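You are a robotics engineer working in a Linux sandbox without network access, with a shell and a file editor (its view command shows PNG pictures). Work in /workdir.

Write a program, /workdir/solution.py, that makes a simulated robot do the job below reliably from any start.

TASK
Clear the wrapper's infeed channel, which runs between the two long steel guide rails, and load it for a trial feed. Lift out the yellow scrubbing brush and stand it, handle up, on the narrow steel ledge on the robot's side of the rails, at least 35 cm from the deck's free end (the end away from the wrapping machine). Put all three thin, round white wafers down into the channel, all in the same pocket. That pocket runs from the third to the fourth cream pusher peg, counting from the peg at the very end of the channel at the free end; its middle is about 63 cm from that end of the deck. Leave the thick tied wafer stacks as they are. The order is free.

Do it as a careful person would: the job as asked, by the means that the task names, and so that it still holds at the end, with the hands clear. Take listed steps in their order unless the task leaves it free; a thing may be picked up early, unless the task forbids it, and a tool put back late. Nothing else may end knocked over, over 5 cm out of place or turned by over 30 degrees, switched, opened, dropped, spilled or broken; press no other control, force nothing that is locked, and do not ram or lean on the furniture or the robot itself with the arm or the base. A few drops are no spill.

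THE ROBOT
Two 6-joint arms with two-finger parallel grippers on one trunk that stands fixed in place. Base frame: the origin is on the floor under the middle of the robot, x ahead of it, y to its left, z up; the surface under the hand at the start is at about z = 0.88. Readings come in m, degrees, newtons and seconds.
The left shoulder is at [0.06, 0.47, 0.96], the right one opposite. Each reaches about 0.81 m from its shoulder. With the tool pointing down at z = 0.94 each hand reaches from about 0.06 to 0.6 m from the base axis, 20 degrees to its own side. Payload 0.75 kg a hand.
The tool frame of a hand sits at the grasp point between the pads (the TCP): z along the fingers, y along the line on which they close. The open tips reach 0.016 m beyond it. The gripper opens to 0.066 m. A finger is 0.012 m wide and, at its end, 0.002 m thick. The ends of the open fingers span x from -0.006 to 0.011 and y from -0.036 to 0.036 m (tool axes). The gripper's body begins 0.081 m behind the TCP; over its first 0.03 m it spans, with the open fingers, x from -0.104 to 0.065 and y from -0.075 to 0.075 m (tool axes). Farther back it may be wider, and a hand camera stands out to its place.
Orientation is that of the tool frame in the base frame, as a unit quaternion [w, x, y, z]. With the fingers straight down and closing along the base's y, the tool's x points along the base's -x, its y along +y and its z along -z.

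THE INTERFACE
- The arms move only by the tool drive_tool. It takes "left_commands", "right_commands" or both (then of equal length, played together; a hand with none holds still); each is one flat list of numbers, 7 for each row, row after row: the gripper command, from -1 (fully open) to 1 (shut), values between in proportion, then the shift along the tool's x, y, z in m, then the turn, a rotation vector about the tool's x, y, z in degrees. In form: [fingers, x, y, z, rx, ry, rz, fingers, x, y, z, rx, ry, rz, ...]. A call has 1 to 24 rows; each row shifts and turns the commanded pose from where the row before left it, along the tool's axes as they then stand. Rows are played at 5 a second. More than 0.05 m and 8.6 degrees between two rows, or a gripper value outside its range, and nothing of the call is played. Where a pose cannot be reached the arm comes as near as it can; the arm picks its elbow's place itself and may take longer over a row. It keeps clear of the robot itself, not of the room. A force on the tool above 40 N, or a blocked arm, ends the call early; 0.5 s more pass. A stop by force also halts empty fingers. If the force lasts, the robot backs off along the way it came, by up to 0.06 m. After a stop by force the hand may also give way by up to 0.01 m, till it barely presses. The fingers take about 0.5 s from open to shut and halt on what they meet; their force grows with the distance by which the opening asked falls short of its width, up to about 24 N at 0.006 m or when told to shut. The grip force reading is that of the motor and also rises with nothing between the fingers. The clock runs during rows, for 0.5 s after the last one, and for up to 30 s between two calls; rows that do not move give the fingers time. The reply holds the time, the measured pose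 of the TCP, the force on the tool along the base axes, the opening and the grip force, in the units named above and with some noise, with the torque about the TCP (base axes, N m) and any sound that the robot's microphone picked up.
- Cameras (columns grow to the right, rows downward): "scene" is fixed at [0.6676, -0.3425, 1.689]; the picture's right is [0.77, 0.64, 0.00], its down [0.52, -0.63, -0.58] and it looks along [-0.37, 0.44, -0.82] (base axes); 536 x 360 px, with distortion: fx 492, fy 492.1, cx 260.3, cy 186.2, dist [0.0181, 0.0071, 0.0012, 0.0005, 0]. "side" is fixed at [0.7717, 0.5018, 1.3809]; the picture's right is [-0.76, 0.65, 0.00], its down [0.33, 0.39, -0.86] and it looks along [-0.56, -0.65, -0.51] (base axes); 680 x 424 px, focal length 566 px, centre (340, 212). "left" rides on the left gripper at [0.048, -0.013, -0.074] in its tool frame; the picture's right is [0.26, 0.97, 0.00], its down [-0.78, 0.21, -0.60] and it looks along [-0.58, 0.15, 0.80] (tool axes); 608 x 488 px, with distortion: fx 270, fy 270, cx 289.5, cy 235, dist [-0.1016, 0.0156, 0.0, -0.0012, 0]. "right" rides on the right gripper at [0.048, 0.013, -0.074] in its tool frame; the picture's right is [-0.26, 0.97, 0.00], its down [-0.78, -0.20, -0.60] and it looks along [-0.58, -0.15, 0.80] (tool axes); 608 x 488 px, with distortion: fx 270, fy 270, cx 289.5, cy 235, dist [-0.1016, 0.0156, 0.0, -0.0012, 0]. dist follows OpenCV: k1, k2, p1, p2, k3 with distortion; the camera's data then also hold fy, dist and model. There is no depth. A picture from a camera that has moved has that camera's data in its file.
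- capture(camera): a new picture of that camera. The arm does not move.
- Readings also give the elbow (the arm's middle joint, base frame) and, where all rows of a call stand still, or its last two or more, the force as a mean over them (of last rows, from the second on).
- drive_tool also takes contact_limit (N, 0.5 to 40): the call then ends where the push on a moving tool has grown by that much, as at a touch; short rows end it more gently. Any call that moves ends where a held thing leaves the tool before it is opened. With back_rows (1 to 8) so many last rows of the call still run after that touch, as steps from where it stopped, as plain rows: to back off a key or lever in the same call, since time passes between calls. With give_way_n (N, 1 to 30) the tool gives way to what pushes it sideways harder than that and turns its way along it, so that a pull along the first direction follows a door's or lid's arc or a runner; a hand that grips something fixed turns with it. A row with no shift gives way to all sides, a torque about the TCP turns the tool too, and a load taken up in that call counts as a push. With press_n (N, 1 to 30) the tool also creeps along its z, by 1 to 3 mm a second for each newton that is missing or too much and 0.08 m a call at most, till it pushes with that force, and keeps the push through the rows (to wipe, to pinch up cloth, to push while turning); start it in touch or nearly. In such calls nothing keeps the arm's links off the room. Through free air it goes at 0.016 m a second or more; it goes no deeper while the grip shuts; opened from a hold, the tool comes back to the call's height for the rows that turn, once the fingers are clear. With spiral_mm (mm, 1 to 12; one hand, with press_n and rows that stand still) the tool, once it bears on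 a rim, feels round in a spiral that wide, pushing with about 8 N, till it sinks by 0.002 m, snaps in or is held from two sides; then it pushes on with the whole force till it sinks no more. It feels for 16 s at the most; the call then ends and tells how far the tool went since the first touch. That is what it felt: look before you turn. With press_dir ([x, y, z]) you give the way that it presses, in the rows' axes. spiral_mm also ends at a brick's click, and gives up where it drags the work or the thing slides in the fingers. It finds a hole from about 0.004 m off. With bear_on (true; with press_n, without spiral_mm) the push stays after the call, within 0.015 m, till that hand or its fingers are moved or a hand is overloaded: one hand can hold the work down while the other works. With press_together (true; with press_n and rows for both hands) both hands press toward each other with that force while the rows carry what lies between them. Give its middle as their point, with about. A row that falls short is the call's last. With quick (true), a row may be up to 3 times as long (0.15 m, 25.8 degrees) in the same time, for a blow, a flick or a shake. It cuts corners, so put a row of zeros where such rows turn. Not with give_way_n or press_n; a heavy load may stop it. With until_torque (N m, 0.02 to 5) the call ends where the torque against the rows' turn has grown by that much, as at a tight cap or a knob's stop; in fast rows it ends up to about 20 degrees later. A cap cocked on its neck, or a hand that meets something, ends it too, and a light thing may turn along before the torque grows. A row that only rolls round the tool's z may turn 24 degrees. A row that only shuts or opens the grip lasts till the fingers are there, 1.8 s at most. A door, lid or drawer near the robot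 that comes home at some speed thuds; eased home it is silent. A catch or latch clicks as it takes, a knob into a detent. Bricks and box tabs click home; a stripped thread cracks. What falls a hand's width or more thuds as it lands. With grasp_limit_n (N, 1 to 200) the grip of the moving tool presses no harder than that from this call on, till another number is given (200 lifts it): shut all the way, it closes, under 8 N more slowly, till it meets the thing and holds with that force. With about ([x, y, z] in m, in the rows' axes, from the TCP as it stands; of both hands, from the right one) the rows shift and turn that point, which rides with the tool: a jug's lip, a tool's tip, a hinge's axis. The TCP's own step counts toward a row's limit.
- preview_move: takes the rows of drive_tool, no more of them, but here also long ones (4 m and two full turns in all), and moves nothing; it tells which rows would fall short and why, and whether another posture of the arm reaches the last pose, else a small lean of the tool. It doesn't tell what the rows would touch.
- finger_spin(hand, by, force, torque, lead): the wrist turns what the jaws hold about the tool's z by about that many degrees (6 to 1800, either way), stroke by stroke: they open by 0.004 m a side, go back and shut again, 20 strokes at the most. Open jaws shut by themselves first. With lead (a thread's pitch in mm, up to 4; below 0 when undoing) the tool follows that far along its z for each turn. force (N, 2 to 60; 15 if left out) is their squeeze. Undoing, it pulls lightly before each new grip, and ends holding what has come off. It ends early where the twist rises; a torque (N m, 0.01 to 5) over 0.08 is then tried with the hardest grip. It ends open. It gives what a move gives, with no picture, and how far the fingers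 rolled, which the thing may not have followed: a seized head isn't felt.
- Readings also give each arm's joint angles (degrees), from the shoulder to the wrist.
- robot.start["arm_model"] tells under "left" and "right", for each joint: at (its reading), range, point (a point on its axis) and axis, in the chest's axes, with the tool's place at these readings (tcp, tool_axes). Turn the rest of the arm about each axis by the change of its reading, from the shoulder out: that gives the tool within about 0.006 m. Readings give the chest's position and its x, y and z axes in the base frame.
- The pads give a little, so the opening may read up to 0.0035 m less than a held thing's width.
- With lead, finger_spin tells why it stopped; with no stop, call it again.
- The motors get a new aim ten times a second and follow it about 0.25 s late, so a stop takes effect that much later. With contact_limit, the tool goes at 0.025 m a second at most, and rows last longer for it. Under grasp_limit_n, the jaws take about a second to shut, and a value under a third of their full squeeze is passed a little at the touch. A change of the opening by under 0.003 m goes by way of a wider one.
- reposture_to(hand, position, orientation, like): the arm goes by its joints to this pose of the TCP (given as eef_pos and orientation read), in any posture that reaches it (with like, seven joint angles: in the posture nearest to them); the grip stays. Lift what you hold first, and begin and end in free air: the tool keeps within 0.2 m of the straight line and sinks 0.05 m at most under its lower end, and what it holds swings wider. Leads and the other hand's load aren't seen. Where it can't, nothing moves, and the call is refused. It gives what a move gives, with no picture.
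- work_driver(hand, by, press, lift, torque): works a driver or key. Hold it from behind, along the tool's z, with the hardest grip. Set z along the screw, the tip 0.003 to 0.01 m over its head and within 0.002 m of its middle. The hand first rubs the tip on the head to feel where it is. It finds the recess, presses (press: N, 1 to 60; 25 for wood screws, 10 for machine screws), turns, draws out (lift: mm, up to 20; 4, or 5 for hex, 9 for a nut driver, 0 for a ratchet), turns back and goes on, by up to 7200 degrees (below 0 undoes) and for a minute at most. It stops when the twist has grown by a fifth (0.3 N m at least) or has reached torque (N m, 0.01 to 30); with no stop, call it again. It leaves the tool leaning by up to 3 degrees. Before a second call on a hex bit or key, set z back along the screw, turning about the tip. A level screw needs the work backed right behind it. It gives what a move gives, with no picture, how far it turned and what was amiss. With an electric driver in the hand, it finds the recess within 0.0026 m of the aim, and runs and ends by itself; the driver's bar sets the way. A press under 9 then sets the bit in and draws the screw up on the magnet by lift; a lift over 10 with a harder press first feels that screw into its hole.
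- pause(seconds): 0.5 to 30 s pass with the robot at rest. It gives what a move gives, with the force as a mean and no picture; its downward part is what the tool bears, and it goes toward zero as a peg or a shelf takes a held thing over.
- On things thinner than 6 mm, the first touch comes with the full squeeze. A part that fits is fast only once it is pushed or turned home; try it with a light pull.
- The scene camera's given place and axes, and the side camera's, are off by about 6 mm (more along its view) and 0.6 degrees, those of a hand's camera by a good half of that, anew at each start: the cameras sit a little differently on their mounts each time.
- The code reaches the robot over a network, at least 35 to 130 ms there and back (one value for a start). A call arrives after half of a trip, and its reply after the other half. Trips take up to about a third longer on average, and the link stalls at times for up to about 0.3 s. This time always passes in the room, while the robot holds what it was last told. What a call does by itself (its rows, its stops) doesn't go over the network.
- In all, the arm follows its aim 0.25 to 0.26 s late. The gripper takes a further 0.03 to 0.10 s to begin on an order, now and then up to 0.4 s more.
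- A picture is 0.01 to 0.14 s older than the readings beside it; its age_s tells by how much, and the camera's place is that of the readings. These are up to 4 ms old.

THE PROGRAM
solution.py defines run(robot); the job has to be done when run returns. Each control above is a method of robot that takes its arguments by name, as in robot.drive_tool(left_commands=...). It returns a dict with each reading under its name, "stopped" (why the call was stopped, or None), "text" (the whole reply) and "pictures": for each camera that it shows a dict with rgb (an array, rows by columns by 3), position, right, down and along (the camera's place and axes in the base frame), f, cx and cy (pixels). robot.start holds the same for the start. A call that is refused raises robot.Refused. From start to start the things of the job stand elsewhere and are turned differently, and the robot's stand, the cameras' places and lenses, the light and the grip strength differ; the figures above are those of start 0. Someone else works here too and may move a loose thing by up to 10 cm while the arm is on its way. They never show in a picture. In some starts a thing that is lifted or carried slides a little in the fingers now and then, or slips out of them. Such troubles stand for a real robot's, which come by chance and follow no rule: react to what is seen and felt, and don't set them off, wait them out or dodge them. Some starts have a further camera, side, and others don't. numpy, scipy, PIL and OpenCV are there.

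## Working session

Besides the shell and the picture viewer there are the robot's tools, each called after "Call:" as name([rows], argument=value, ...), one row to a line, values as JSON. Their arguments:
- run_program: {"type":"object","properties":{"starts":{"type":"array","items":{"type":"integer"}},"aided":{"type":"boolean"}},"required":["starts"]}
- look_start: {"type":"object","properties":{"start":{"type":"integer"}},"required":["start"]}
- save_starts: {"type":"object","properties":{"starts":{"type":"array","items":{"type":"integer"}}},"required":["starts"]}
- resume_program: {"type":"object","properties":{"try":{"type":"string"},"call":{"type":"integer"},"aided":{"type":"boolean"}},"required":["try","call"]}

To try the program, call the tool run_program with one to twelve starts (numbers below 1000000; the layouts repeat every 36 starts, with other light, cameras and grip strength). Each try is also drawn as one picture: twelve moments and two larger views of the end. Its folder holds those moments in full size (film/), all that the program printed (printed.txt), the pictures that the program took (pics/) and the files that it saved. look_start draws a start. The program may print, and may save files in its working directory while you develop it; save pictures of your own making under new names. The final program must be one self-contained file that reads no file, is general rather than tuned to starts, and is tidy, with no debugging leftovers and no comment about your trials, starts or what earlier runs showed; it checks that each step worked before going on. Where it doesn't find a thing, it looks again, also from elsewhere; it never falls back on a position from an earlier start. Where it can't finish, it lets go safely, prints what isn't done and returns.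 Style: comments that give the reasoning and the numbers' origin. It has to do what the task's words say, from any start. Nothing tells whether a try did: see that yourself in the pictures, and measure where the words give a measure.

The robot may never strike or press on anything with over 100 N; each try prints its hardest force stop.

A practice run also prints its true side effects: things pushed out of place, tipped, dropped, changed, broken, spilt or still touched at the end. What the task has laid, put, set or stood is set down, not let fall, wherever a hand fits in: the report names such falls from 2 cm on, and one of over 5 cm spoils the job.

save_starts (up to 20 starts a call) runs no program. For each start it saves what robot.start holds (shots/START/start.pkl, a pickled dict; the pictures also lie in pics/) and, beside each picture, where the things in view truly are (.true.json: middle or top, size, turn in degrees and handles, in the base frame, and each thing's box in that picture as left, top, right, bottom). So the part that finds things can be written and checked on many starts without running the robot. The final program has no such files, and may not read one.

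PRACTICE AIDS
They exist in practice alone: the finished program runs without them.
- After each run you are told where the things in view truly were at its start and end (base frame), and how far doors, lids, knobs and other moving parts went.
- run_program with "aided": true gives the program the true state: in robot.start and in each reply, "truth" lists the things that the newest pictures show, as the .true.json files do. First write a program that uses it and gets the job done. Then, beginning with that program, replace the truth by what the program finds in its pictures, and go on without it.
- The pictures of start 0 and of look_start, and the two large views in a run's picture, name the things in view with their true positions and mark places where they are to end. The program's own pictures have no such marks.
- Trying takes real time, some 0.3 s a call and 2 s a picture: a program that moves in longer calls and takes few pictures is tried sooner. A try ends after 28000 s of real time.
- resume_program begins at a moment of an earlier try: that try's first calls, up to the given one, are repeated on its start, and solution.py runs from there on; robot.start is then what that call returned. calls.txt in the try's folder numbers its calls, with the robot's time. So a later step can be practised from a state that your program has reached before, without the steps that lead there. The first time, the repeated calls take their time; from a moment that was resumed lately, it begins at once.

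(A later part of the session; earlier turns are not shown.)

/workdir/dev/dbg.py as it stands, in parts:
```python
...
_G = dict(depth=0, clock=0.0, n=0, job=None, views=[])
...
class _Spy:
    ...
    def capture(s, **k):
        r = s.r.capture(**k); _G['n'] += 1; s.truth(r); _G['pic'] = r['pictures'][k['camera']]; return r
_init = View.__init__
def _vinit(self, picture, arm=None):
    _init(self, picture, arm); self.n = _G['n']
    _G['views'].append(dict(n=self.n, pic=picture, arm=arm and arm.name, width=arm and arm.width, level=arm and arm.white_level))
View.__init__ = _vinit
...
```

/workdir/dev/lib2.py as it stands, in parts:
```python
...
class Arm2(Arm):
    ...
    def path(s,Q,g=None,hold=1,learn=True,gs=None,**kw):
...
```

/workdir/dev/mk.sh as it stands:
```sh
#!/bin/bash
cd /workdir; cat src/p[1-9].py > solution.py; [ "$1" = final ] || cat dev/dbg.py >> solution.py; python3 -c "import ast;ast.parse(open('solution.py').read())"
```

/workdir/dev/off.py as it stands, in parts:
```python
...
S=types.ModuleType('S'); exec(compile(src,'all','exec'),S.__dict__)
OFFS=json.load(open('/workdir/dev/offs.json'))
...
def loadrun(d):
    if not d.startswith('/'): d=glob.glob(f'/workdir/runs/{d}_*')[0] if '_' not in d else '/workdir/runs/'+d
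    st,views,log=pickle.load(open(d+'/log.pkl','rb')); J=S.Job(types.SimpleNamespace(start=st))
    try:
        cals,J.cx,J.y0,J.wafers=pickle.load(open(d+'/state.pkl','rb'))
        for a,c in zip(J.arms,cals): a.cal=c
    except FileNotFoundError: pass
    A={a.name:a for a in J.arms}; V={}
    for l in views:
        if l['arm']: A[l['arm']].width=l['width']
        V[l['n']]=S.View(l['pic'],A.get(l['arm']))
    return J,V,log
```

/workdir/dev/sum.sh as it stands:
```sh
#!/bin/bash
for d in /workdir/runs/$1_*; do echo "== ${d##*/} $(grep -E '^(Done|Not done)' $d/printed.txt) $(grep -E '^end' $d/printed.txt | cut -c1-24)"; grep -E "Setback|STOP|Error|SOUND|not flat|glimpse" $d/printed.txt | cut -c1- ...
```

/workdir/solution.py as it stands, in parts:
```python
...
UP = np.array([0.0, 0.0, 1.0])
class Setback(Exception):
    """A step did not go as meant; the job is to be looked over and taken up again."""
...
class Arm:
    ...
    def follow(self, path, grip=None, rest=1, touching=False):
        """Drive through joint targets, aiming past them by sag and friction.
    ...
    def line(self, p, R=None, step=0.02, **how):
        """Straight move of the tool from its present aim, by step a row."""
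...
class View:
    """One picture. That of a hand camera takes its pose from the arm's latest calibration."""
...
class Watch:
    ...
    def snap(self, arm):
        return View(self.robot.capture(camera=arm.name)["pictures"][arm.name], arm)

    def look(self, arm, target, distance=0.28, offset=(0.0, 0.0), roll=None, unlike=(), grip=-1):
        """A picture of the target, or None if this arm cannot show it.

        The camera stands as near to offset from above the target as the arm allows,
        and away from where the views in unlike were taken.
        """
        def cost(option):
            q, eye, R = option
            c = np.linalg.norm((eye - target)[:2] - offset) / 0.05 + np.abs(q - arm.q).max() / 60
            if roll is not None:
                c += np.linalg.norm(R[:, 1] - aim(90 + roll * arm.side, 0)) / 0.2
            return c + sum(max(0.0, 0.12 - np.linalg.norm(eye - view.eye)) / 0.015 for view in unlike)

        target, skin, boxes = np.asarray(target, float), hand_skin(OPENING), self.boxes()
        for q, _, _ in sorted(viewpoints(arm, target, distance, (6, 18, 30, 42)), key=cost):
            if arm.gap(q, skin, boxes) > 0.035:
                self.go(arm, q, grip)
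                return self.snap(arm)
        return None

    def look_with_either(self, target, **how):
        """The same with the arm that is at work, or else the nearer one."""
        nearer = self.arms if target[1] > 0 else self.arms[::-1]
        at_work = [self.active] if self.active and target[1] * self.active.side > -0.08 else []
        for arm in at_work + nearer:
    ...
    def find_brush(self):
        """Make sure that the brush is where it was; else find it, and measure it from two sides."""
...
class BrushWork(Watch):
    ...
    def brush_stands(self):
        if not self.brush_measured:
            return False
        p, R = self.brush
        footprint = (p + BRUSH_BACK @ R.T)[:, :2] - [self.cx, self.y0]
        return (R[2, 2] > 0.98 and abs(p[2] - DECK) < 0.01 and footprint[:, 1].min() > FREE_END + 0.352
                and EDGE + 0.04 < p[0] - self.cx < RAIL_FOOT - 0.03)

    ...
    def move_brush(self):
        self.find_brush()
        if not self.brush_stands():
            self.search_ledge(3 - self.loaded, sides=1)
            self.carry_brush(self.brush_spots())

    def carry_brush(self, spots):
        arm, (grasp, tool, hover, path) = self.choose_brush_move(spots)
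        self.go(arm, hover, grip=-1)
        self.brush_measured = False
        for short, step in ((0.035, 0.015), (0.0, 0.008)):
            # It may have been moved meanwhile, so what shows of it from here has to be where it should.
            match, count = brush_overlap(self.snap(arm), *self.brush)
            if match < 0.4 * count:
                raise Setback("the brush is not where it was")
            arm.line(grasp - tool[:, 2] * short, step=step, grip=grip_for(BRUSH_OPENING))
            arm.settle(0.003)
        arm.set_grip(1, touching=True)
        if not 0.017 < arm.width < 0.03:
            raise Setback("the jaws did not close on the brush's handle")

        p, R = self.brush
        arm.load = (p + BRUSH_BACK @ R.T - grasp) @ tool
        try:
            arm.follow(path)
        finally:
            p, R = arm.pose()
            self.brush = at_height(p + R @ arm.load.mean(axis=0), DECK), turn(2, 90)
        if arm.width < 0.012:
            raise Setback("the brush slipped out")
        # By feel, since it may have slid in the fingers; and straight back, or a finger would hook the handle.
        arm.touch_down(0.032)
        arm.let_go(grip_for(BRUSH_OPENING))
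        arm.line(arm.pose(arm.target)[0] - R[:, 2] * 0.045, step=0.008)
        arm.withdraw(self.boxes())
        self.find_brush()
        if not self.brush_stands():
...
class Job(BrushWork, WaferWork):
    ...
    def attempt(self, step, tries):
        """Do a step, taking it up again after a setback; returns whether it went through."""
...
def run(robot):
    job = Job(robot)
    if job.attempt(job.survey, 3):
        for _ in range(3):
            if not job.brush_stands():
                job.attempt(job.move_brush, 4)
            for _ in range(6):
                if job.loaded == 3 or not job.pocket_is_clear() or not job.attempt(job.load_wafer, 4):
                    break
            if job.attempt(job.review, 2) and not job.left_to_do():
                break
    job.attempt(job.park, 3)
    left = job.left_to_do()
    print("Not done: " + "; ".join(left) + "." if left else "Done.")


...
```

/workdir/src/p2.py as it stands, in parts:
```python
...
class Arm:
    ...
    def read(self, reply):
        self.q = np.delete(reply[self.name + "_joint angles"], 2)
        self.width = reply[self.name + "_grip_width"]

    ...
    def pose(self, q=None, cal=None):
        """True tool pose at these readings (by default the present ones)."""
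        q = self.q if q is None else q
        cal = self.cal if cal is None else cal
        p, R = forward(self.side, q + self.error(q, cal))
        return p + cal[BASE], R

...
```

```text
truly, parts that move: chain pusher slides from -104 (shut) to 4 (open) mm: -0 at the start, -0 to -0 on the way, -0 at the end; chain pusher slides from -95 (shut) to 13 (open) mm: -0 at the start, -0 to -0 on the way, -0 at the end; sliding guide rail slides from 0 (shut) to 30 (open) mm: 0 at the start, 0 to 0 on the way, 0 at the end; tail clamp knob turns from 0 (shut) to 180 (open) degrees: 0 at the start, 0 to 0 on the way, 0 at the end; chain carrier slides from -244 (shut) to 1868 (open) mm: 0 at the start, 0 to 0 on the way, 0 at the end; chain carrier slides from -148 (shut) to 1965 (open) mm: 0 at the start, 0 to 0 on the way, 0 at the end; chain pusher slides from -4 (shut) to 104 (open) mm: -0 at the start, -0 to -0 on the way, -0 at the end; chain carrier slides from -363 (shut) to 1749 (open) mm: 0 at the start, 0 to 0 on the way, 0 at the end
t 27 yaw -60.0
        TRUE wafer [ 0.55  -0.029  0.891] tilt 0 yaw -63.0
        TRUE wafer [ 0.551 -0.021  0.887] tilt 0 yaw 50.0
 430.1 #250  >account_for [ 0.5489 -0.0311  0.9234]
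 432.9 #252   <find_in_pocket [ 0.5474 -0.0308]
 432.9 #252 >review
 432.9 #252  >search_ledge 1
 453.1 #264  >find_brush
   brush [0.375  0.1808 0.88  ] [0.0027 1.     0.    ] [0. 0. 1.]
Done.
end 458 s, 267 calls                                                                                                                                                                                                                                                                                                                                                                                                                                                                                                                                                                                                                                                                                                                                                                                                                                                                                                                                                                                                                                                                                                                                                                                                                                                                                                                                                                                                                                                                                                                                                                                                                                                                                                                                                                                                                                                                                                                                                                                                                                                                                                                                                                                    .

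start 34: the program ran to its end; ended at 402 s after 237 calls; force stops 0; side effects: none; picture: runs/017_start34/film.png
truly, at the start (base frame, m): scrubbing brush middle [0.7, 0.272, 0.922], turned 90.0 degrees; rear ledge top [0.505, 0.57, 0.88], turned 90.0 degrees; single sago wafer middle [0.46, 0.301, 0.882], turned -97.0 degrees; single sago wafer middle [0.542, 0.053, 0.882], turned 87.0 degrees; single sago wafer middle [0.472, -0.057, 0.882], turned 119.0 degrees; chain pusher middle [0.7, 0.17, 0.882], slid to -0.0 (shut -0.104, open 0.004); chain pusher middle [0.7, 0.385, 0.882], slid to -0.0 (shut -0.104, open 0.004)
truly, at the end (base frame, m): scrubbing brush middle [0.525, 0.555, 0.922], turned 88.0 degrees; rear ledge top [0.505, 0.57, 0.88], turned 90.0 degrees; single sago wafer middle [0.701, 0.254, 0.887], turned -142.0 degrees; tail feed pocket top [0.7, 0.277, 0.88], turned 90.0 degrees; single sago wafer middle [0.702, 0.252, 0.882], turned 43.0 degrees; single sago wafer middle [0.698, 0.231, 0.891], turned 93.0 degrees
truly, parts that move: chain pusher slides from -104 (shut) to 4 (open) mm: -0 at the start, -0 to -0 on the way, -0 at the end; chain carrier slides from -675 (shut) to 1438 (open) mm: 0 at the start, 0 to 0 on the way, 0 at the end; chain carrier slides from -578 (shut) to 1534 (open) mm: 0 at the start, 0 to 0 on the way, 0 at the end; sliding guide rail slides from 0 (shut) to 30 (open) mm: 0 at the start, 0 to 0 on the way, 0 at the end; chain carrier slides from -460 (shut) to 1653 (open) mm: 0 at the start, 0 to 0 on the way, 0 at the end; chain carrier slides from -363 (shut) to 1749 (open) mm: 0 at the start, 0 to 0 on the way, 0 at the end; chain pusher slides from -4 (shut) to 104 (open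) mm: -0 at the start, -0 to -0 on the way, -0 at the end; chain carrier slides from -244 (shut) to 1868 (open) mm: 0 at the start, 0 to 0 on the way, 0 at the end
 0.908] tilt 47 yaw 88.0
        TRUE wafer [0.701 0.254 0.887] tilt 0 yaw -142.0
        TRUE wafer [0.698 0.231 0.891] tilt 0 yaw 93.0
 373.9 #220  >account_for [0.7117 0.2395 0.9223]
 376.1 #222   <find_in_pocket [0.6996 0.2309]
 376.1 #222 >review
 376.1 #222  >search_ledge 1
 398.6 #234  >find_brush
   brush [0.5261 0.5568 0.88  ] [0.0386 0.9993 0.    ] [0. 0. 1.]
Done.
end 402 s, 237 calls                                                                                                                                                                                                                                                                                                                                                                                                                                                                                                                                                                                                                                                                                                                                                                                                                                                                                                                                                                                                                                                                                                                                                                                                                                                                                                                                                                                                                                                                                                                                                                                                                                                                                                                                                                                                                                                                                                              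                                                                                                                                                                                                                                                                      .

start 2: the program ran to its end; ended at 475 s after 274 calls; force stops 0; side effects: none; picture: runs/017_start2/film.png
truly, at the start (base frame, m): scrubbing brush middle [0.55, -0.028, 0.922], turned 90.0 degrees; rear ledge top [0.355, 0.27, 0.88], turned 90.0 degrees; single sago wafer middle [0.392, -0.125, 0.882], turned 101.0 degrees; tail feed pocket top [0.55, -0.023, 0.88], turned 90.0 degrees; single sago wafer middle [0.31, -0.243, 0.882], turned -175.0 degrees; single sago wafer middle [0.381, -0.362, 0.882], turned -136.0 degrees; long tied wafer stack middle [0.55, 0.567, 0.916], turned 90.0 degrees; medium tied wafer stack middle [0.35, 0.65, 0.917], turned 90.0 degrees; fanned tied wafer stack middle [0.55, 0.354, 0.916], turned 90.0 degrees; chain pusher middle [0.55, 0.515, 0.882], slid to -0.0 (shut -0.104, open 0.004); chain pusher middle [0.55, 0.3, 0.882], slid to -0.0 (shut -0.104, open 0.004); chain pusher middle [0.55, -0.345, 0.882], slid to -0.0 (shut -0.104, open 0.004); sliding guide rail middle [0.623, 0.337, 0.903], slid to 0.0 (shut 0.0, open 0.03); chain pusher middle [0.55, -0.13, 0.882], slid to -0.0 (shut -0.104, open 0.004); long tied wafer stack middle [0.35, 0.8, 0.917], turned 90.0 degrees; wafer crumb middle [0.452, 0.112, 0.926], turned 95.0 degrees
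truly, at the end (base frame, m): scrubbing brush middle [0.382, 0.264, 0.922], turned 90.0 degrees; rear ledge top [0.355, 0.27, 0.88], turned 90.0 degrees; single sago wafer middle [0.549, 0.02, 0.887], turned 179.0 degrees; tail feed pocket top [0.55, -0.023, 0.88], turned 90.0 degrees; single sago wafer middle [0.548, 0.016, 0.882], turned -93.0 degrees; single sago wafer middle [0.547, 0.017, 0.891], turned -54.0 degrees; medium tied wafer stack middle [0.35, 0.65, 0.917], turned 90.0 degrees; long tied wafer stack middle [0.55, 0.567, 0.916], turned 90.0 degrees; fanned tied wafer stack middle [0.55, 0.354, 0.916], turned 90.0 degrees; chain pusher middle [0.55, -0.345, 0.882], slid to -0.0 (shut -0.104, open 0.004); chain pusher middle [0.55, -0.559, 0.873], slid to -0.0 (shut -0.095, open 0.013); chain pusher middle [0.55, 0.3, 0.882], slid to -0.0 (shut -0.104, open 0.004); sliding guide rail middle [0.623, 0.337, 0.903], slid to 0.0 (shut 0.0, open 0.03)
truly, parts that move: chain pusher slides from -104 (shut) to 4 (open) mm: -0 at the start, -0 to -0 on the way, -0 at the end; sliding guide rail slides from 0 (shut) to 30 (open) mm: 0 at the start, 0 to 0 on the way, 0 at the end; chain carrier slides from -578 (shut) to 1534 (open) mm: 0 at the start, 0 to 0 on the way, 0 at the end; chain pusher slides from -95 (shut) to 13 (open) mm: -0 at the start, -0 to -0 on the way, -0 at the end; chain carrier slides from -675 (shut) to 1438 (open) mm: 0 at the start, 0 to 0 on the way, 0 at the end; tail clamp knob turns from 0 (shut) to 180 (open) degrees: 0 at the start, 0 to 0 on the way, 0 at the end; chain carrier slides from -460 (shut) to 1653 (open) mm: 0 at the start, 0 to 0 on the way, 0 at the end; chain carrier slides from -363 (shut) to 1749 (open)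 mm: 0 at the start, 0 to 0 on the way, 0 at the end
0.887] tilt 0 yaw 179.0
        TRUE wafer [0.547 0.018 0.908] tilt 28 yaw -50.0
        TRUE wafer [0.547 0.017 0.891] tilt 0 yaw -54.0
 443.2 #255  >account_for [0.5534 0.0193 0.9198]
 445.9 #257   <find_in_pocket [0.552  0.0195]
 445.9 #257 >review
 445.9 #257  >search_ledge 1
 469.2 #271  >find_brush
   brush [0.3868 0.2663 0.88  ] [0.0091 1.     0.    ] [0. 0. 1.]
Done.
end 475 s, 274 calls                                                                                                                                                                                                                                                                                                                                                                                                                                                                                                                                                                                                                                                                                                                                                                                                                                                                                                                                                                                                                                                                                                                                                                                                                                                                                                                                                                                                                                                                                                                                                                                                                                                                                                                                                                                                                                                                                                                                                                                                                             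                                                                                                                                                       .

start 12: the program ran to its end; ended at 381 s after 227 calls; force stops 0; side effects: none; picture: runs/017_start12/film.png
truly, at the start (base frame, m): scrubbing brush middle [0.6, -0.128, 0.922], turned 90.0 degrees; rear ledge top [0.405, 0.17, 0.88], turned 90.0 degrees; single sago wafer middle [0.373, 0.061, 0.882], turned 164.0 degrees; single sago wafer middle [0.379, -0.089, 0.882], turned -43.0 degrees; single sago wafer middle [0.391, -0.219, 0.882], turned -177.0 degrees; chain pusher middle [0.6, -0.23, 0.882], slid to -0.0 (shut -0.104, open 0.004); chain pusher middle [0.6, -0.015, 0.882], slid to -0.0 (shut -0.104, open 0.004); chain pusher middle [0.6, 0.2, 0.882], slid to -0.0 (shut -0.104, open 0.004); fanned tied wafer stack middle [0.6, 0.254, 0.916], turned 90.0 degrees; chain carrier middle [0.596, -0.23, 0.794], slid to 0.0 (shut -0.46, open 1.653); chain carrier middle [0.596, -0.112, 0.794], slid to 0.0 (shut -0.578, open 1.534); chain carrier middle [0.596, -0.015, 0.794], slid to 0.0 (shut -0.675, open 1.438)
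truly, at the end (base frame, m): scrubbing brush middle [0.439, -0.295, 0.922], turned 91.0 degrees; rear ledge top [0.405, 0.17, 0.88], turned 90.0 degrees; single sago wafer middle [0.602, -0.081, 0.891], turned -115.0 degrees; tail feed pocket top [0.6, -0.123, 0.88], turned 90.0 degrees; single sago wafer middle [0.6, -0.08, 0.887], turned 35.0 degrees; single sago wafer middle [0.6, -0.08, 0.882], turned -98.0 degrees; medium tied wafer stack middle [0.4, 0.55, 0.917], turned 90.0 degrees; long tied wafer stack middle [0.4, 0.7, 0.917], turned 90.0 degrees; long tied wafer stack middle [0.6, 0.467, 0.916], turned 90.0 degrees; chain pusher middle [0.6, -0.445, 0.882], slid to -0.0 (shut -0.104, open 0.004); chain pusher middle [0.6, 0.415, 0.882], slid to -0.0 (shut -0.104, open 0.004)
truly, parts that move: chain pusher slides from -104 (shut) to 4 (open) mm: -0 at the start, -0 to -0 on the way, -0 at the end; chain carrier slides from -460 (shut) to 1653 (open) mm: 0 at the start, 0 to 0 on the way, 0 at the end; chain carrier slides from -578 (shut) to 1534 (open) mm: 0 at the start, 0 to 0 on the way, 0 at the end; chain carrier slides from -675 (shut) to 1438 (open) mm: 0 at the start, 0 to 0 on the way, 0 at the end; sliding guide rail slides from 0 (shut) to 30 (open) mm: 0 at the start, 0 to 0 on the way, 0 at the end; chain pusher slides from -4 (shut) to 104 (open) mm: -0 at the start, -0 to -0 on the way, -0 at the end; chain carrier slides from -890 (shut) to 1223 (open) mm: 0 at the start, 0 to 0 on the way, 0 at the end; chain carrier slides from -244 (shut) to 1868 (open) mm: 0 at the start, 0 to 0 on the way, 0 at the end
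25.0
        TRUE wafer [ 0.601 -0.08   0.909] tilt 29 yaw -119.0
        TRUE wafer [ 0.602 -0.081  0.891] tilt 0 yaw -115.0
 351.6 #209  >account_for [ 0.601  -0.0781  0.9187]
 353.7 #211   <find_in_pocket [ 0.6022 -0.0823]
 353.7 #211 >review
 353.7 #211  >search_ledge 1
 374.1 #223  >find_brush
   brush [ 0.4383 -0.2932  0.88  ] [-0.0317  0.9995  0.    ] [0. 0. 1.]
Done.
end 381 s, 227 calls                                                                                                                                                                                                                                                                                                                                                                                                                                                                                                                                                                                                                                                                                                                                                                                                                                                                                                                                                                                                                                                                                                                                                                                                                                                                                                                                                                                                                                                                                                                                                                                                                                                                                                                                                                                                                                                                                                                                                                                                                                                                                  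                                                                                                  .

start 3: the program ran to its end; ended at 468 s after 285 calls; force stops 0; side effects: none; picture: runs/017_start3/film.png
truly, at the start (base frame, m): scrubbing brush middle [0.65, 0.222, 0.922], turned 90.0 degrees; rear ledge top [0.455, 0.52, 0.88], turned 90.0 degrees; single sago wafer middle [0.48, 0.152, 0.882], turned -153.0 degrees; tail feed pocket top [0.65, 0.227, 0.88], turned 90.0 degrees; single sago wafer middle [0.498, 0.045, 0.882], turned -83.0 degrees; single sago wafer middle [0.497, -0.088, 0.882], turned -25.0 degrees; chain pusher middle [0.65, 0.335, 0.882], slid to -0.0 (shut -0.104, open 0.004); chain pusher middle [0.65, 0.12, 0.882], slid to -0.0 (shut -0.104, open 0.004); chain pusher middle [0.65, -0.095, 0.882], slid to -0.0 (shut -0.104, open 0.004)
truly, at the end (base frame, m): scrubbing brush middle [0.486, 0.495, 0.922], turned 91.0 degrees; rear ledge top [0.455, 0.52, 0.88], turned 90.0 degrees; single sago wafer middle [0.653, 0.188, 0.887], turned 154.0 degrees; tail feed pocket top [0.65, 0.227, 0.88], turned 90.0 degrees; single sago wafer middle [0.651, 0.191, 0.882], turned -138.0 degrees; single sago wafer middle [0.653, 0.197, 0.891], turned -83.0 degrees
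truly, parts that move: chain pusher slides from -104 (shut) to 4 (open) mm: -0 at the start, -0 to -0 on the way, -0 at the end; chain carrier slides from -793 (shut) to 1320 (open) mm: 0 at the start, 0 to 0 on the way, 0 at the end; sliding guide rail slides from 0 (shut) to 30 (open) mm: 0 at the start, 0 to 0 on the way, 0 at the end; chain carrier slides from -460 (shut) to 1653 (open) mm: 0 at the start, 0 to 0 on the way, 0 at the end; chain carrier slides from -363 (shut) to 1749 (open) mm: 0 at the start, 0 to 0 on the way, 0 at the end; chain carrier slides from -244 (shut) to 1868 (open) mm: 0 at the start, 0 to 0 on the way, 0 at the end; chain carrier slides from -148 (shut) to 1965 (open) mm: 0 at the start, 0 to 0 on the way, 0 at the end; chain pusher slides from -95 (shut) to 13 (open) mm: -0 at the start, -0 to -0 on the way, -0 at the end
1] tilt 58 yaw -92.0
        TRUE wafer [0.655 0.192 0.913] tilt 37 yaw -82.0
        TRUE wafer [0.653 0.197 0.891] tilt 0 yaw -83.0
 440.8 #268  >account_for [0.6566 0.1921 0.9183]
 442.7 #270   <find_in_pocket [0.6539 0.2016]
 442.7 #270 >review
 442.7 #270  >search_ledge 1
 465.0 #282  >find_brush
   brush [0.4872 0.4995 0.88  ] [-0.0272  0.9996  0.    ] [0. 0. 1.]
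Done.
end 468 s, 285 calls                                                                                                                                                                                                                                                                                                                                                                                                                                                                                                                                                                                                                                                                                                                                                                                                                                                                                                                                                                                                                                                                                                                                                                                                                                                                                                                                                                                                                                                                                                                                                                                                                                                                                                                                                                                                                                                                                                                                                                                                                                                                                                                                                                                    .

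start 29: the program ran to its end; ended at 460 s after 275 calls; force stops 0; side effects: none; picture: runs/017_start29/film.png
truly, at the start (base frame, m): scrubbing brush middle [0.552, -0.187, 0.922], turned 99.0 degrees; rear ledge top [0.355, 0.12, 0.88], turned 90.0 degrees; single sago wafer middle [0.369, 0.009, 0.882], turned 163.0 degrees; single sago wafer middle [0.391, -0.311, 0.882], turned 122.0 degrees; single sago wafer middle [0.333, -0.437, 0.882], turned -118.0 degrees; medium tied wafer stack middle [0.35, 0.5, 0.917], turned 90.0 degrees; long tied wafer stack middle [0.55, 0.417, 0.916], turned 90.0 degrees; long tied wafer stack middle [0.35, 0.65, 0.917], turned 90.0 degrees; chain pusher middle [0.55, 0.365, 0.882], slid to -0.0 (shut -0.104, open 0.004); chain pusher middle [0.55, 0.58, 0.882], slid to -0.0 (shut -0.104, open 0.004); chain pusher middle [0.55, -0.28, 0.882], slid to -0.0 (shut -0.104, open 0.004); chain pusher middle [0.55, -0.495, 0.882], slid to -0.0 (shut -0.104, open 0.004); short tied wafer stack middle [0.55, 0.68, 0.916], turned 90.0 degrees; fanned tied wafer stack middle [0.55, 0.204, 0.916], turned 90.0 degrees; wafer crumb middle [0.452, -0.038, 0.926], turned 95.0 degrees; long tied wafer stack middle [0.74, 0.42, 0.917], turned 98.0 degrees
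truly, at the end (base frame, m): scrubbing brush middle [0.378, 0.178, 0.922], turned 91.0 degrees; rear ledge top [0.355, 0.12, 0.88], turned 90.0 degrees; single sago wafer middle [0.548, -0.116, 0.887], turned -128.0 degrees; tail feed pocket top [0.55, -0.173, 0.88], turned 90.0 degrees; single sago wafer middle [0.548, -0.121, 0.882], turned -153.0 degrees; single sago wafer middle [0.548, -0.137, 0.891], turned -35.0 degrees; medium tied wafer stack middle [0.35, 0.5, 0.917], turned 90.0 degrees; long tied wafer stack middle [0.35, 0.65, 0.917], turned 90.0 degrees; long tied wafer stack middle [0.55, 0.417, 0.916], turned 90.0 degrees; chain pusher middle [0.55, -0.495, 0.882], slid to -0.0 (shut -0.104, open 0.004); chain pusher middle [0.55, 0.365, 0.882], slid to -0.0 (shut -0.104, open 0.004); chain pusher middle [0.55, 0.58, 0.882], slid to -0.0 (shut -0.104, open 0.004); short tied wafer stack middle [0.55, 0.68, 0.916], turned 90.0 degrees; chain pusher middle [0.55, -0.28, 0.882], slid to -0.0 (shut -0.104, open 0.004)
truly, parts that move: chain pusher slides from -104 (shut) to 4 (open) mm: -0 at the start, -0 to -0 on the way, -0 at the end; sliding guide rail slides from 0 (shut) to 30 (open) mm: 0 at the start, 0 to 0 on the way, 0 at the end; chain pusher slides from -95 (shut) to 13 (open) mm: -0 at the start, -0 to -0 on the way, -0 at the end; tail clamp knob turns from 0 (shut) to 180 (open) degrees: 0 at the start, 0 to 0 on the way, 0 at the end; chain carrier slides from -244 (shut) to 1868 (open) mm: 0 at the start, 0 to 0 on the way, 0 at the end; chain carrier slides from -148 (shut) to 1965 (open) mm: 0 at the start, 0 to 0 on the way, 0 at the end; chain carrier slides from -363 (shut) to 1749 (open) mm: 0 at the start, 0 to 0 on the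 way, 0 at the end; chain pusher slides from -4 (shut) to 104 (open) mm: -0 at the start, -0 to -0 on the way, -0 at the end
aw -128.0
        TRUE wafer [ 0.547 -0.136  0.904] tilt 20 yaw -36.0
        TRUE wafer [ 0.548 -0.137  0.891] tilt 0 yaw -35.0
 425.2 #252  >account_for [ 0.5622 -0.1342  0.9223]
 427.4 #254   <find_in_pocket [ 0.5595 -0.1371]
 427.4 #254 >review
 427.4 #254  >search_ledge 1
 446.2 #266  >find_brush
   brush [0.3893 0.1776 0.88  ] [-0.0097  1.      0.    ] [0. 0. 1.]
Done.
end 460 s, 275 calls                                                                                                                                                                                                                                                                                                                                                                                                                                                                                                                                                                                                                                                                                                                                                                                                                                                                                                                                                                                                                                                                                                                                                                                                                                                                                                                                                                                                                                                                                                                                                                                                                                                                                                                                                                                                                                                                                                                                                     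                                                                                                                                                                                                                               .
```

```bash
cd /workdir; dev/sum.sh 017; for d in runs/017_*; do echo $d; grep "TRUE brush" $d/printed.txt | awk '{$1="";$2="";print}' | tr '\n' ';' | cut -c1-600; echo; done
```

```text
== 017_start12 Done. end 381 s, 227 calls    
== 017_start2 Done. end 475 s, 274 calls    
      1 glimpse None [ 0.3136 -0.2426]
      1 glimpse None [ 0.2907 -0.2193]
      1 glimpse None [ 0.3953 -0.1244]
      1 glimpse None [ 0.2933 -0.1162]
      1 glimpse None [ 0.2891 -0.2196]
== 017_start29 Done. end 460 s, 275 calls    
      1 glimpse None [ 0.344  -0.4391]
      1 Setback: a wafer is not where it was
      1 glimpse None [ 0.3798 -0.4854]
== 017_start3 Done. end 468 s, 285 calls    
      1 glimpse None [0.4816 0.1555]
      1 Setback: a wafer is not where it was
      1 glimpse None [0.4994 0.0487]
      1 glimpse None [0.3892 0.0588]
      1 glimpse None [ 0.3911 -0.0364]
      1 glimpse None [ 0.3876 -0.0397]
== 017_start32 Not done: the brush does not stand on the ledge; 3 of the wafers are not in the pocket. end 1340 s, 985 calls   
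     18 Setback: the brush was not found
== 017_start34 Done. end 402 s, 237 calls    
== 017_start5 Not done: the brush does not stand on the ledge; 3 of the wafers are not in the pocket. end 1605 s, 1092 calls  
      1 glimpse None [ 0.4889 -0.2216]
      1 Setback: a wafer is not where it was
      2 Setback: the brush was not found
      1 Setback: the brush is out of reach
     18 Setback: the brush was not found
== 017_start8 Done. end 458 s, 267 calls    
      1 glimpse None [0.3367 0.1535]
runs/017_start12
  [ 0.6 -0.128 0.922] tilt 0 yaw 90.0;  [ 0.601 -0.128 0.922] tilt 0 yaw 90.0;  [ 0.434 -0.144 0.959] tilt 1 yaw 90.0;  [ 0.434 -0.289 0.933] tilt 1 yaw 90.0;  [ 0.433 -0.291 0.928] tilt 1 yaw 90.0;  [ 0.435 -0.292 0.924] tilt 1 yaw 90.0;  [ 0.435 -0.292 0.922] tilt 1 yaw 89.0;  [ 0.436 -0.291 0.922] tilt 0 yaw 89.0;  [ 0.438 -0.295 0.925] tilt 0 yaw 90.0;  [ 0.439 -0.295 0.922] tilt 0 yaw 91.0;

runs/017_start2
  [ 0.55 -0.028 0.922] tilt 0 yaw 90.0;  [ 0.55 -0.029 0.922] tilt 1 yaw 90.0;  [0.382 0.015 0.95 ] tilt 1 yaw 90.0;  [0.382 0.266 0.938] tilt 1 yaw 90.0;  [0.381 0.267 0.934] tilt 1 yaw 90.0;  [0.381 0.267 0.93 ] tilt 1 yaw 90.0;  [0.382 0.267 0.926] tilt 1 yaw 90.0;  [0.381 0.267 0.922] tilt 1 yaw 90.0;  [0.383 0.266 0.922] tilt 0 yaw 90.0;  [0.383 0.265 0.922] tilt 0 yaw 91.0;  [0.383 0.265 0.923] tilt 1 yaw 90.0;  [0.382 0.264 0.922] tilt 0 yaw 90.0;

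runs/017_start29
  [ 0.552 -0.187 0.922] tilt 0 yaw 99.0;  [ 0.553 -0.186 0.922] tilt 0 yaw 99.0;  [ 0.378 -0.145 0.963] tilt 5 yaw 92.0;  [0.374 0.176 0.937] tilt 6 yaw 92.0;  [0.374 0.176 0.931] tilt 6 yaw 92.0;  [0.374 0.176 0.928] tilt 6 yaw 92.0;  [0.374 0.176 0.926] tilt 6 yaw 92.0;  [0.374 0.177 0.924] tilt 6 yaw 92.0;  [0.375 0.178 0.924] tilt 6 yaw 92.0;  [0.375 0.178 0.925] tilt 6 yaw 92.0;  [0.378 0.178 0.922] tilt 0 yaw 91.0;

runs/017_start3
  [0.65 0.222 0.922] tilt 0 yaw 90.0;  [0.653 0.221 0.924] tilt 4 yaw 90.0;  [0.481 0.253 0.957] tilt 5 yaw 90.0;  [0.481 0.495 0.934] tilt 4 yaw 90.0;  [0.48 0.494 0.931] tilt 5 yaw 90.0;  [0.481 0.493 0.928] tilt 4 yaw 90.0;  [0.48 0.493 0.925] tilt 4 yaw 90.0;  [0.482 0.492 0.924] tilt 4 yaw 90.0;  [0.484 0.492 0.924] tilt 4 yaw 90.0;  [0.485 0.494 0.929] tilt 5 yaw 90.0;  [0.486 0.495 0.922] tilt 0 yaw 91.0;

runs/017_start32
  [0.65 0.122 0.922] tilt 0 yaw 90.0;  [0.472 0.158 0.94 ] tilt 21 yaw 81.0;  [0.459 0.393 0.929] tilt 39 yaw 90.0;  [0.459 0.393 0.928] tilt 43 yaw 91.0;  [0.454 0.393 0.927] tilt 51 yaw 90.0;  [0.452 0.393 0.925] tilt 55 yaw 91.0;  [0.453 0.393 0.925] tilt 57 yaw 91.0;  [0.452 0.393 0.923] tilt 60 yaw 90.0;  [0.453 0.394 0.926] tilt 61 yaw 90.0;  [0.444 0.395 0.92 ] tilt 67 yaw 99.0;  [0.437 0.404 0.906] tilt 106 yaw 116.0;

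runs/017_start34
  [0.7 0.272 0.922] tilt 0 yaw 90.0;  [0.701 0.271 0.922] tilt 1 yaw 90.0;  [0.524 0.287 0.962] tilt 21 yaw 87.0;  [0.525 0.544 0.934] tilt 21 yaw 87.0;  [0.526 0.543 0.933] tilt 20 yaw 87.0;  [0.524 0.546 0.929] tilt 23 yaw 90.0;  [0.525 0.546 0.929] tilt 24 yaw 90.0;  [0.525 0.549 0.934] tilt 26 yaw 90.0;  [0.526 0.546 0.925] tilt 8 yaw 95.0;  [0.525 0.555 0.922] tilt 0 yaw 88.0;

runs/017_start5
  [ 0.653 -0.167 0.922] tilt 0 yaw 88.0;  [ 0.653 -0.166 0.923] tilt 1 yaw 88.0;  [ 0.477 -0.187 0.945] tilt 25 yaw 99.0;  [ 0.472 -0.343 0.937] tilt 31 yaw 96.0;  [ 0.47 -0.343 0.935] tilt 34 yaw 95.0;  [ 0.467 -0.343 0.932] tilt 36 yaw 94.0;  [ 0.466 -0.344 0.929] tilt 39 yaw 93.0;  [ 0.467 -0.344 0.928] tilt 44 yaw 91.0;  [ 0.465 -0.345 0.931] tilt 46 yaw 91.0;  [ 0.481 -0.347 0.908] tilt 97 yaw 91.0;  [ 0.486 -0.347 0.906] tilt 106 yaw 90.0;

runs/017_start8
  [ 0.55 -0.078 0.922] tilt 0 yaw 90.0;  [ 0.38 -0.04 0.951] tilt 1 yaw 90.0;  [0.378 0.178 0.94 ] tilt 1 yaw 90.0;  [0.377 0.18 0.941] tilt 1 yaw 90.0;  [0.378 0.18 0.928] tilt 1 yaw 90.0;  [0.378 0.181 0.925] tilt 1 yaw 90.0;  [0.378 0.182 0.922] tilt 1 yaw 90.0;  [0.379 0.182 0.922] tilt 1 yaw 90.0;  [0.379 0.183 0.922] tilt 1 yaw 90.0;  [0.379 0.183 0.926] tilt 1 yaw 90.0;
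```

```bash
cd /workdir; cat > dev/bh.py <<'E'
import sys; sys.path.insert(0,'/workdir/dev')
from off import *
# brush in hand from truth
def truepose(t):
    c=np.array(t['centre']); h=np.array(t['handles'][0])-c; return c,h
for run in sys.argv[1:]:
    J,V,log=loadrun(run); s=int(run.split('start')[1]); d=np.r_[J.cx-OFFS[str(s%36)][0],J.y0-OFFS[str(s%36)][1],0]; print(run)
    for n,k,r in log:
        name=[x for x in k if x.endswith('commands')][0].split('_')[0]; arm=J.left if name=='left' else J.right; arm.read(r); p,R=arm.pose()
        t=[t for t in r.get('truth') or [] if t['name']=='scrubbing brush']
        if t and 0.012<arm.width<0.03:
            t=t[0]; h=np.array(t['handles'][0])+d; c=np.array(t['centre'])+d
            print(' ',n,'t %.1f'%r['clock'],'p',p.round(3),'w %.4f'%arm.width,'handle in tool',((h-p)@R*1000).round(),'centre',((c-p)@R*1000).round(),'tilt',t['tilt'],'yaw',t['yaw'],'grip',r[name+'_grasp_force'])
E
python3 dev/bh.py 017_start5 017_start32 017_start34 017_start29 017_start8 013_start14 013_start32| awk '{if($1~/start/){c=0} c++; if(c<=6)print}'
```

```text
017_start5
  80 t 120.8 p [ 0.66  -0.169  0.952] w 0.0219 handle in tool [-6. -1. -9.] centre [ -9. -20.  20.] tilt 1 yaw 88.0 grip 25.8
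  81 t 126.2 p [ 0.489 -0.195  0.98 ] w 0.0210 handle in tool [-13.  -0.   5.] centre [ -6. -26.  25.] tilt 25 yaw 99.0 grip 26.4
  82 t 129.2 p [ 0.49  -0.347  0.969] w 0.0190 handle in tool [-12.   0.   1.] centre [ -7. -30.  17.] tilt 31 yaw 96.0 grip 26.0
  83 t 130.6 p [ 0.489 -0.346  0.966] w 0.0186 handle in tool [-11.   1.  -0.] centre [ -6. -30.  15.] tilt 34 yaw 95.0 grip 26.0
  84 t 132.0 p [ 0.489 -0.345  0.961] w 0.0184 handle in tool [-11.  -0.  -1.] centre [ -6. -31.  13.] tilt 36 yaw 94.0 grip 26.4
017_start32
  54 t 95.0 p [0.656 0.124 0.952] w 0.0221 handle in tool [-14.  -3.   1.] centre [  7. -21.  21.] tilt 0 yaw 90.0 grip 31.6
  55 t 100.4 p [0.486 0.165 0.986] w 0.0209 handle in tool [ -7. -11.  12.] centre [  6. -37.  30.] tilt 21 yaw 81.0 grip 32.2
  56 t 103.9 p [0.487 0.397 0.971] w 0.0178 handle in tool [ -8. -15.  16.] centre [  4. -47.  19.] tilt 39 yaw 90.0 grip 31.7
  57 t 105.3 p [0.488 0.396 0.968] w 0.0173 handle in tool [ -8. -14.  15.] centre [  4. -46.  17.] tilt 43 yaw 91.0 grip 32.0
  58 t 106.7 p [0.487 0.397 0.962] w 0.0165 handle in tool [ -9. -14.  14.] centre [  1. -47.  11.] tilt 51 yaw 90.0 grip 32.3
017_start34
  50 t 83.0 p [0.706 0.272 0.952] w 0.0209 handle in tool [-10.  -3.  -1.] centre [ 11. -21.  19.] tilt 1 yaw 90.0 grip 24.5
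  51 t 88.5 p [0.534 0.292 0.998] w 0.0210 handle in tool [-7. -1.  7.] centre [  8. -28.  23.] tilt 21 yaw 87.0 grip 23.9
  52 t 92.7 p [0.534 0.548 0.969] w 0.0209 handle in tool [-6. -1.  7.] centre [  8. -28.  22.] tilt 21 yaw 87.0 grip 24.0
  53 t 94.0 p [0.535 0.547 0.968] w 0.0209 handle in tool [-7. -1.  7.] centre [  9. -28.  22.] tilt 20 yaw 87.0 grip 23.6
  54 t 95.5 p [0.535 0.547 0.963] w 0.0203 handle in tool [-6. -1.  7.] centre [ 10. -29.  18.] tilt 23 yaw 90.0 grip 23.9
017_start29
  57 t 90.2 p [ 0.568 -0.184  0.951] w 0.0224 handle in tool [  4.   2. -11.] centre [20. 16. 15.] tilt 0 yaw 99.0 grip 21.0
  58 t 95.6 p [ 0.395 -0.142  0.991] w 0.0217 handle in tool [  3.   1. -13.] centre [19. 17. 12.] tilt 5 yaw 92.0 grip 19.0
  59 t 100.6 p [0.391 0.179 0.966] w 0.0217 handle in tool [  4.   1. -13.] centre [20. 17. 13.] tilt 6 yaw 92.0 grip 19.8
  60 t 101.9 p [0.392 0.179 0.959] w 0.0217 handle in tool [  3.   1. -13.] centre [19. 18. 12.] tilt 6 yaw 92.0 grip 19.4
  61 t 103.3 p [0.392 0.179 0.955] w 0.0217 handle in tool [  3.   1. -13.] centre [19. 18. 12.] tilt 6 yaw 92.0 grip 19.2
017_start8
  75 t 125.7 p [ 0.549 -0.077  0.952] w 0.0232 handle in tool [ 3.  2. -9.] centre [23. 10. 18.] tilt 0 yaw 90.0 grip 33.3
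  76 t 131.1 p [ 0.379 -0.039  0.98 ] w 0.0232 handle in tool [  1.   1. -10.] centre [22.  9. 18.] tilt 1 yaw 90.0 grip 32.7
  77 t 134.8 p [0.378 0.179 0.969] w 0.0232 handle in tool [  2.   2. -10.] centre [21.  9. 18.] tilt 1 yaw 90.0 grip 33.0
  78 t 136.2 p [0.376 0.181 0.969] w 0.0232 handle in tool [  1.   1. -11.] centre [20.  9. 17.] tilt 1 yaw 90.0 grip 32.8
  79 t 137.6 p [0.377 0.182 0.956] w 0.0232 handle in tool [  2.   2. -10.] centre [21.  9. 17.] tilt 1 yaw 90.0 grip 33.3
013_start14
  69 t 115.3 p [0.551 0.021 0.956] w 0.0241 handle in tool [-3. -1.  4.] centre [26. -9. 22.] tilt 1 yaw 90.0 grip 32.9
  70 t 120.9 p [0.378 0.139 0.973] w 0.0233 handle in tool [-6.  1.  0.] centre [16.  6. 26.] tilt 26 yaw 84.0 grip 32.6
  71 t 125.5 p [0.381 0.453 0.968] w 0.0233 handle in tool [-6. -0. -1.] centre [16.  5. 24.] tilt 26 yaw 85.0 grip 32.5
  72 t 126.6 p [0.381 0.452 0.967] w 0.0233 handle in tool [-6.  0. -0.] centre [17.  5. 24.] tilt 25 yaw 85.0 grip 33.5
  73 t 127.7 p [0.381 0.452 0.967] w 0.0233 handle in tool [-6.  0. -1.] centre [17.  5. 24.] tilt 25 yaw 85.0 grip 33.2
013_start32
  57 t 95.1 p [0.656 0.123 0.956] w 0.0247 handle in tool [-9. -3.  8.] centre [ 20. -16.  21.] tilt 1 yaw 90.0 grip 31.7
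  58 t 100.5 p [0.483 0.237 0.974] w 0.0244 handle in tool [-6. -8. 12.] centre [ 24. -11.  29.] tilt 19 yaw 84.0 grip 31.7
  59 t 103.4 p [0.484 0.41  0.966] w 0.0244 handle in tool [-6. -8. 13.] centre [ 25. -10.  27.] tilt 19 yaw 86.0 grip 31.7
  60 t 104.4 p [0.485 0.411 0.966] w 0.0244 handle in tool [-6. -8. 12.] centre [ 25. -11.  27.] tilt 18 yaw 86.0 grip 31.9
  61 t 105.3 p [0.484 0.411 0.965] w 0.0244 handle in tool [-6. -8. 13.] centre [ 25. -10.  27.] tilt 18 yaw 86.0 grip 31.6
```

```bash
cd /workdir; dev/mk.sh; python3 - <<'E'
s=open('solution.py').read()
a="""        try:
            arm.follow(path)
        finally:
            p, R = arm.pose()
"""
assert a in s
s=s.replace(a,"""        self.snap(arm)
        try:
            for part in np.array_split(np.array(path), 3):
                arm.follow(list(part)); self.snap(arm)
        finally:
            p, R = arm.pose()
""")
s=s.replace("""            if not job.brush_stands():
                job.attempt(job.move_brush, 4)
""","""            job.attempt(job.move_brush, 1)
            return
""").replace("        self.find_brush()\n        if not self.brush_stands():\n            raise Setback(\"the brush does not stand on the ledge\")","        for k in range(3): self.look_with_either(self.brush[0] + UP * 0.04, distance=0.26, offset=((0,0),(-0.1,0.05),(0.05,-0.12))[k])")
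s=s.replace("        arm.line(grasp - tool[:, 2] * short","        arm.line(grasp - tool[:, 2] * short")
s=s.replace("_G['views'].append(dict(n=self.n,","_G['views'].append(dict(truth=_G.get('truth'), n=self.n,").replace("_G['pic'] = r['pictures'][k['camera']];","_G['truth'] = r.get('truth');")
open('solution.py','w').write(s)
s=open('dev/dbg.py').read()
s=s.replace("_G['views'].append(dict(n=self.n,","_G['views'].append(dict(truth=_G.get('truth'), n=self.n,").replace("_G['pic'] = r['pictures'][k['camera']];","_G['truth'] = r.get('truth');")
open('dev/dbg.py','w').write(s)
s=open('dev/off.py').read()
s=s.replace("V[l['n']]=S.View(l['pic'],A.get(l['arm']))","V[l['n']]=S.View(l['pic'],A.get(l['arm'])); V[l['n']].truth=l.get('truth'); V[l['n']].width=l['width']")
open('dev/off.py','w').write(s)
E
```

```text
(no output)
```

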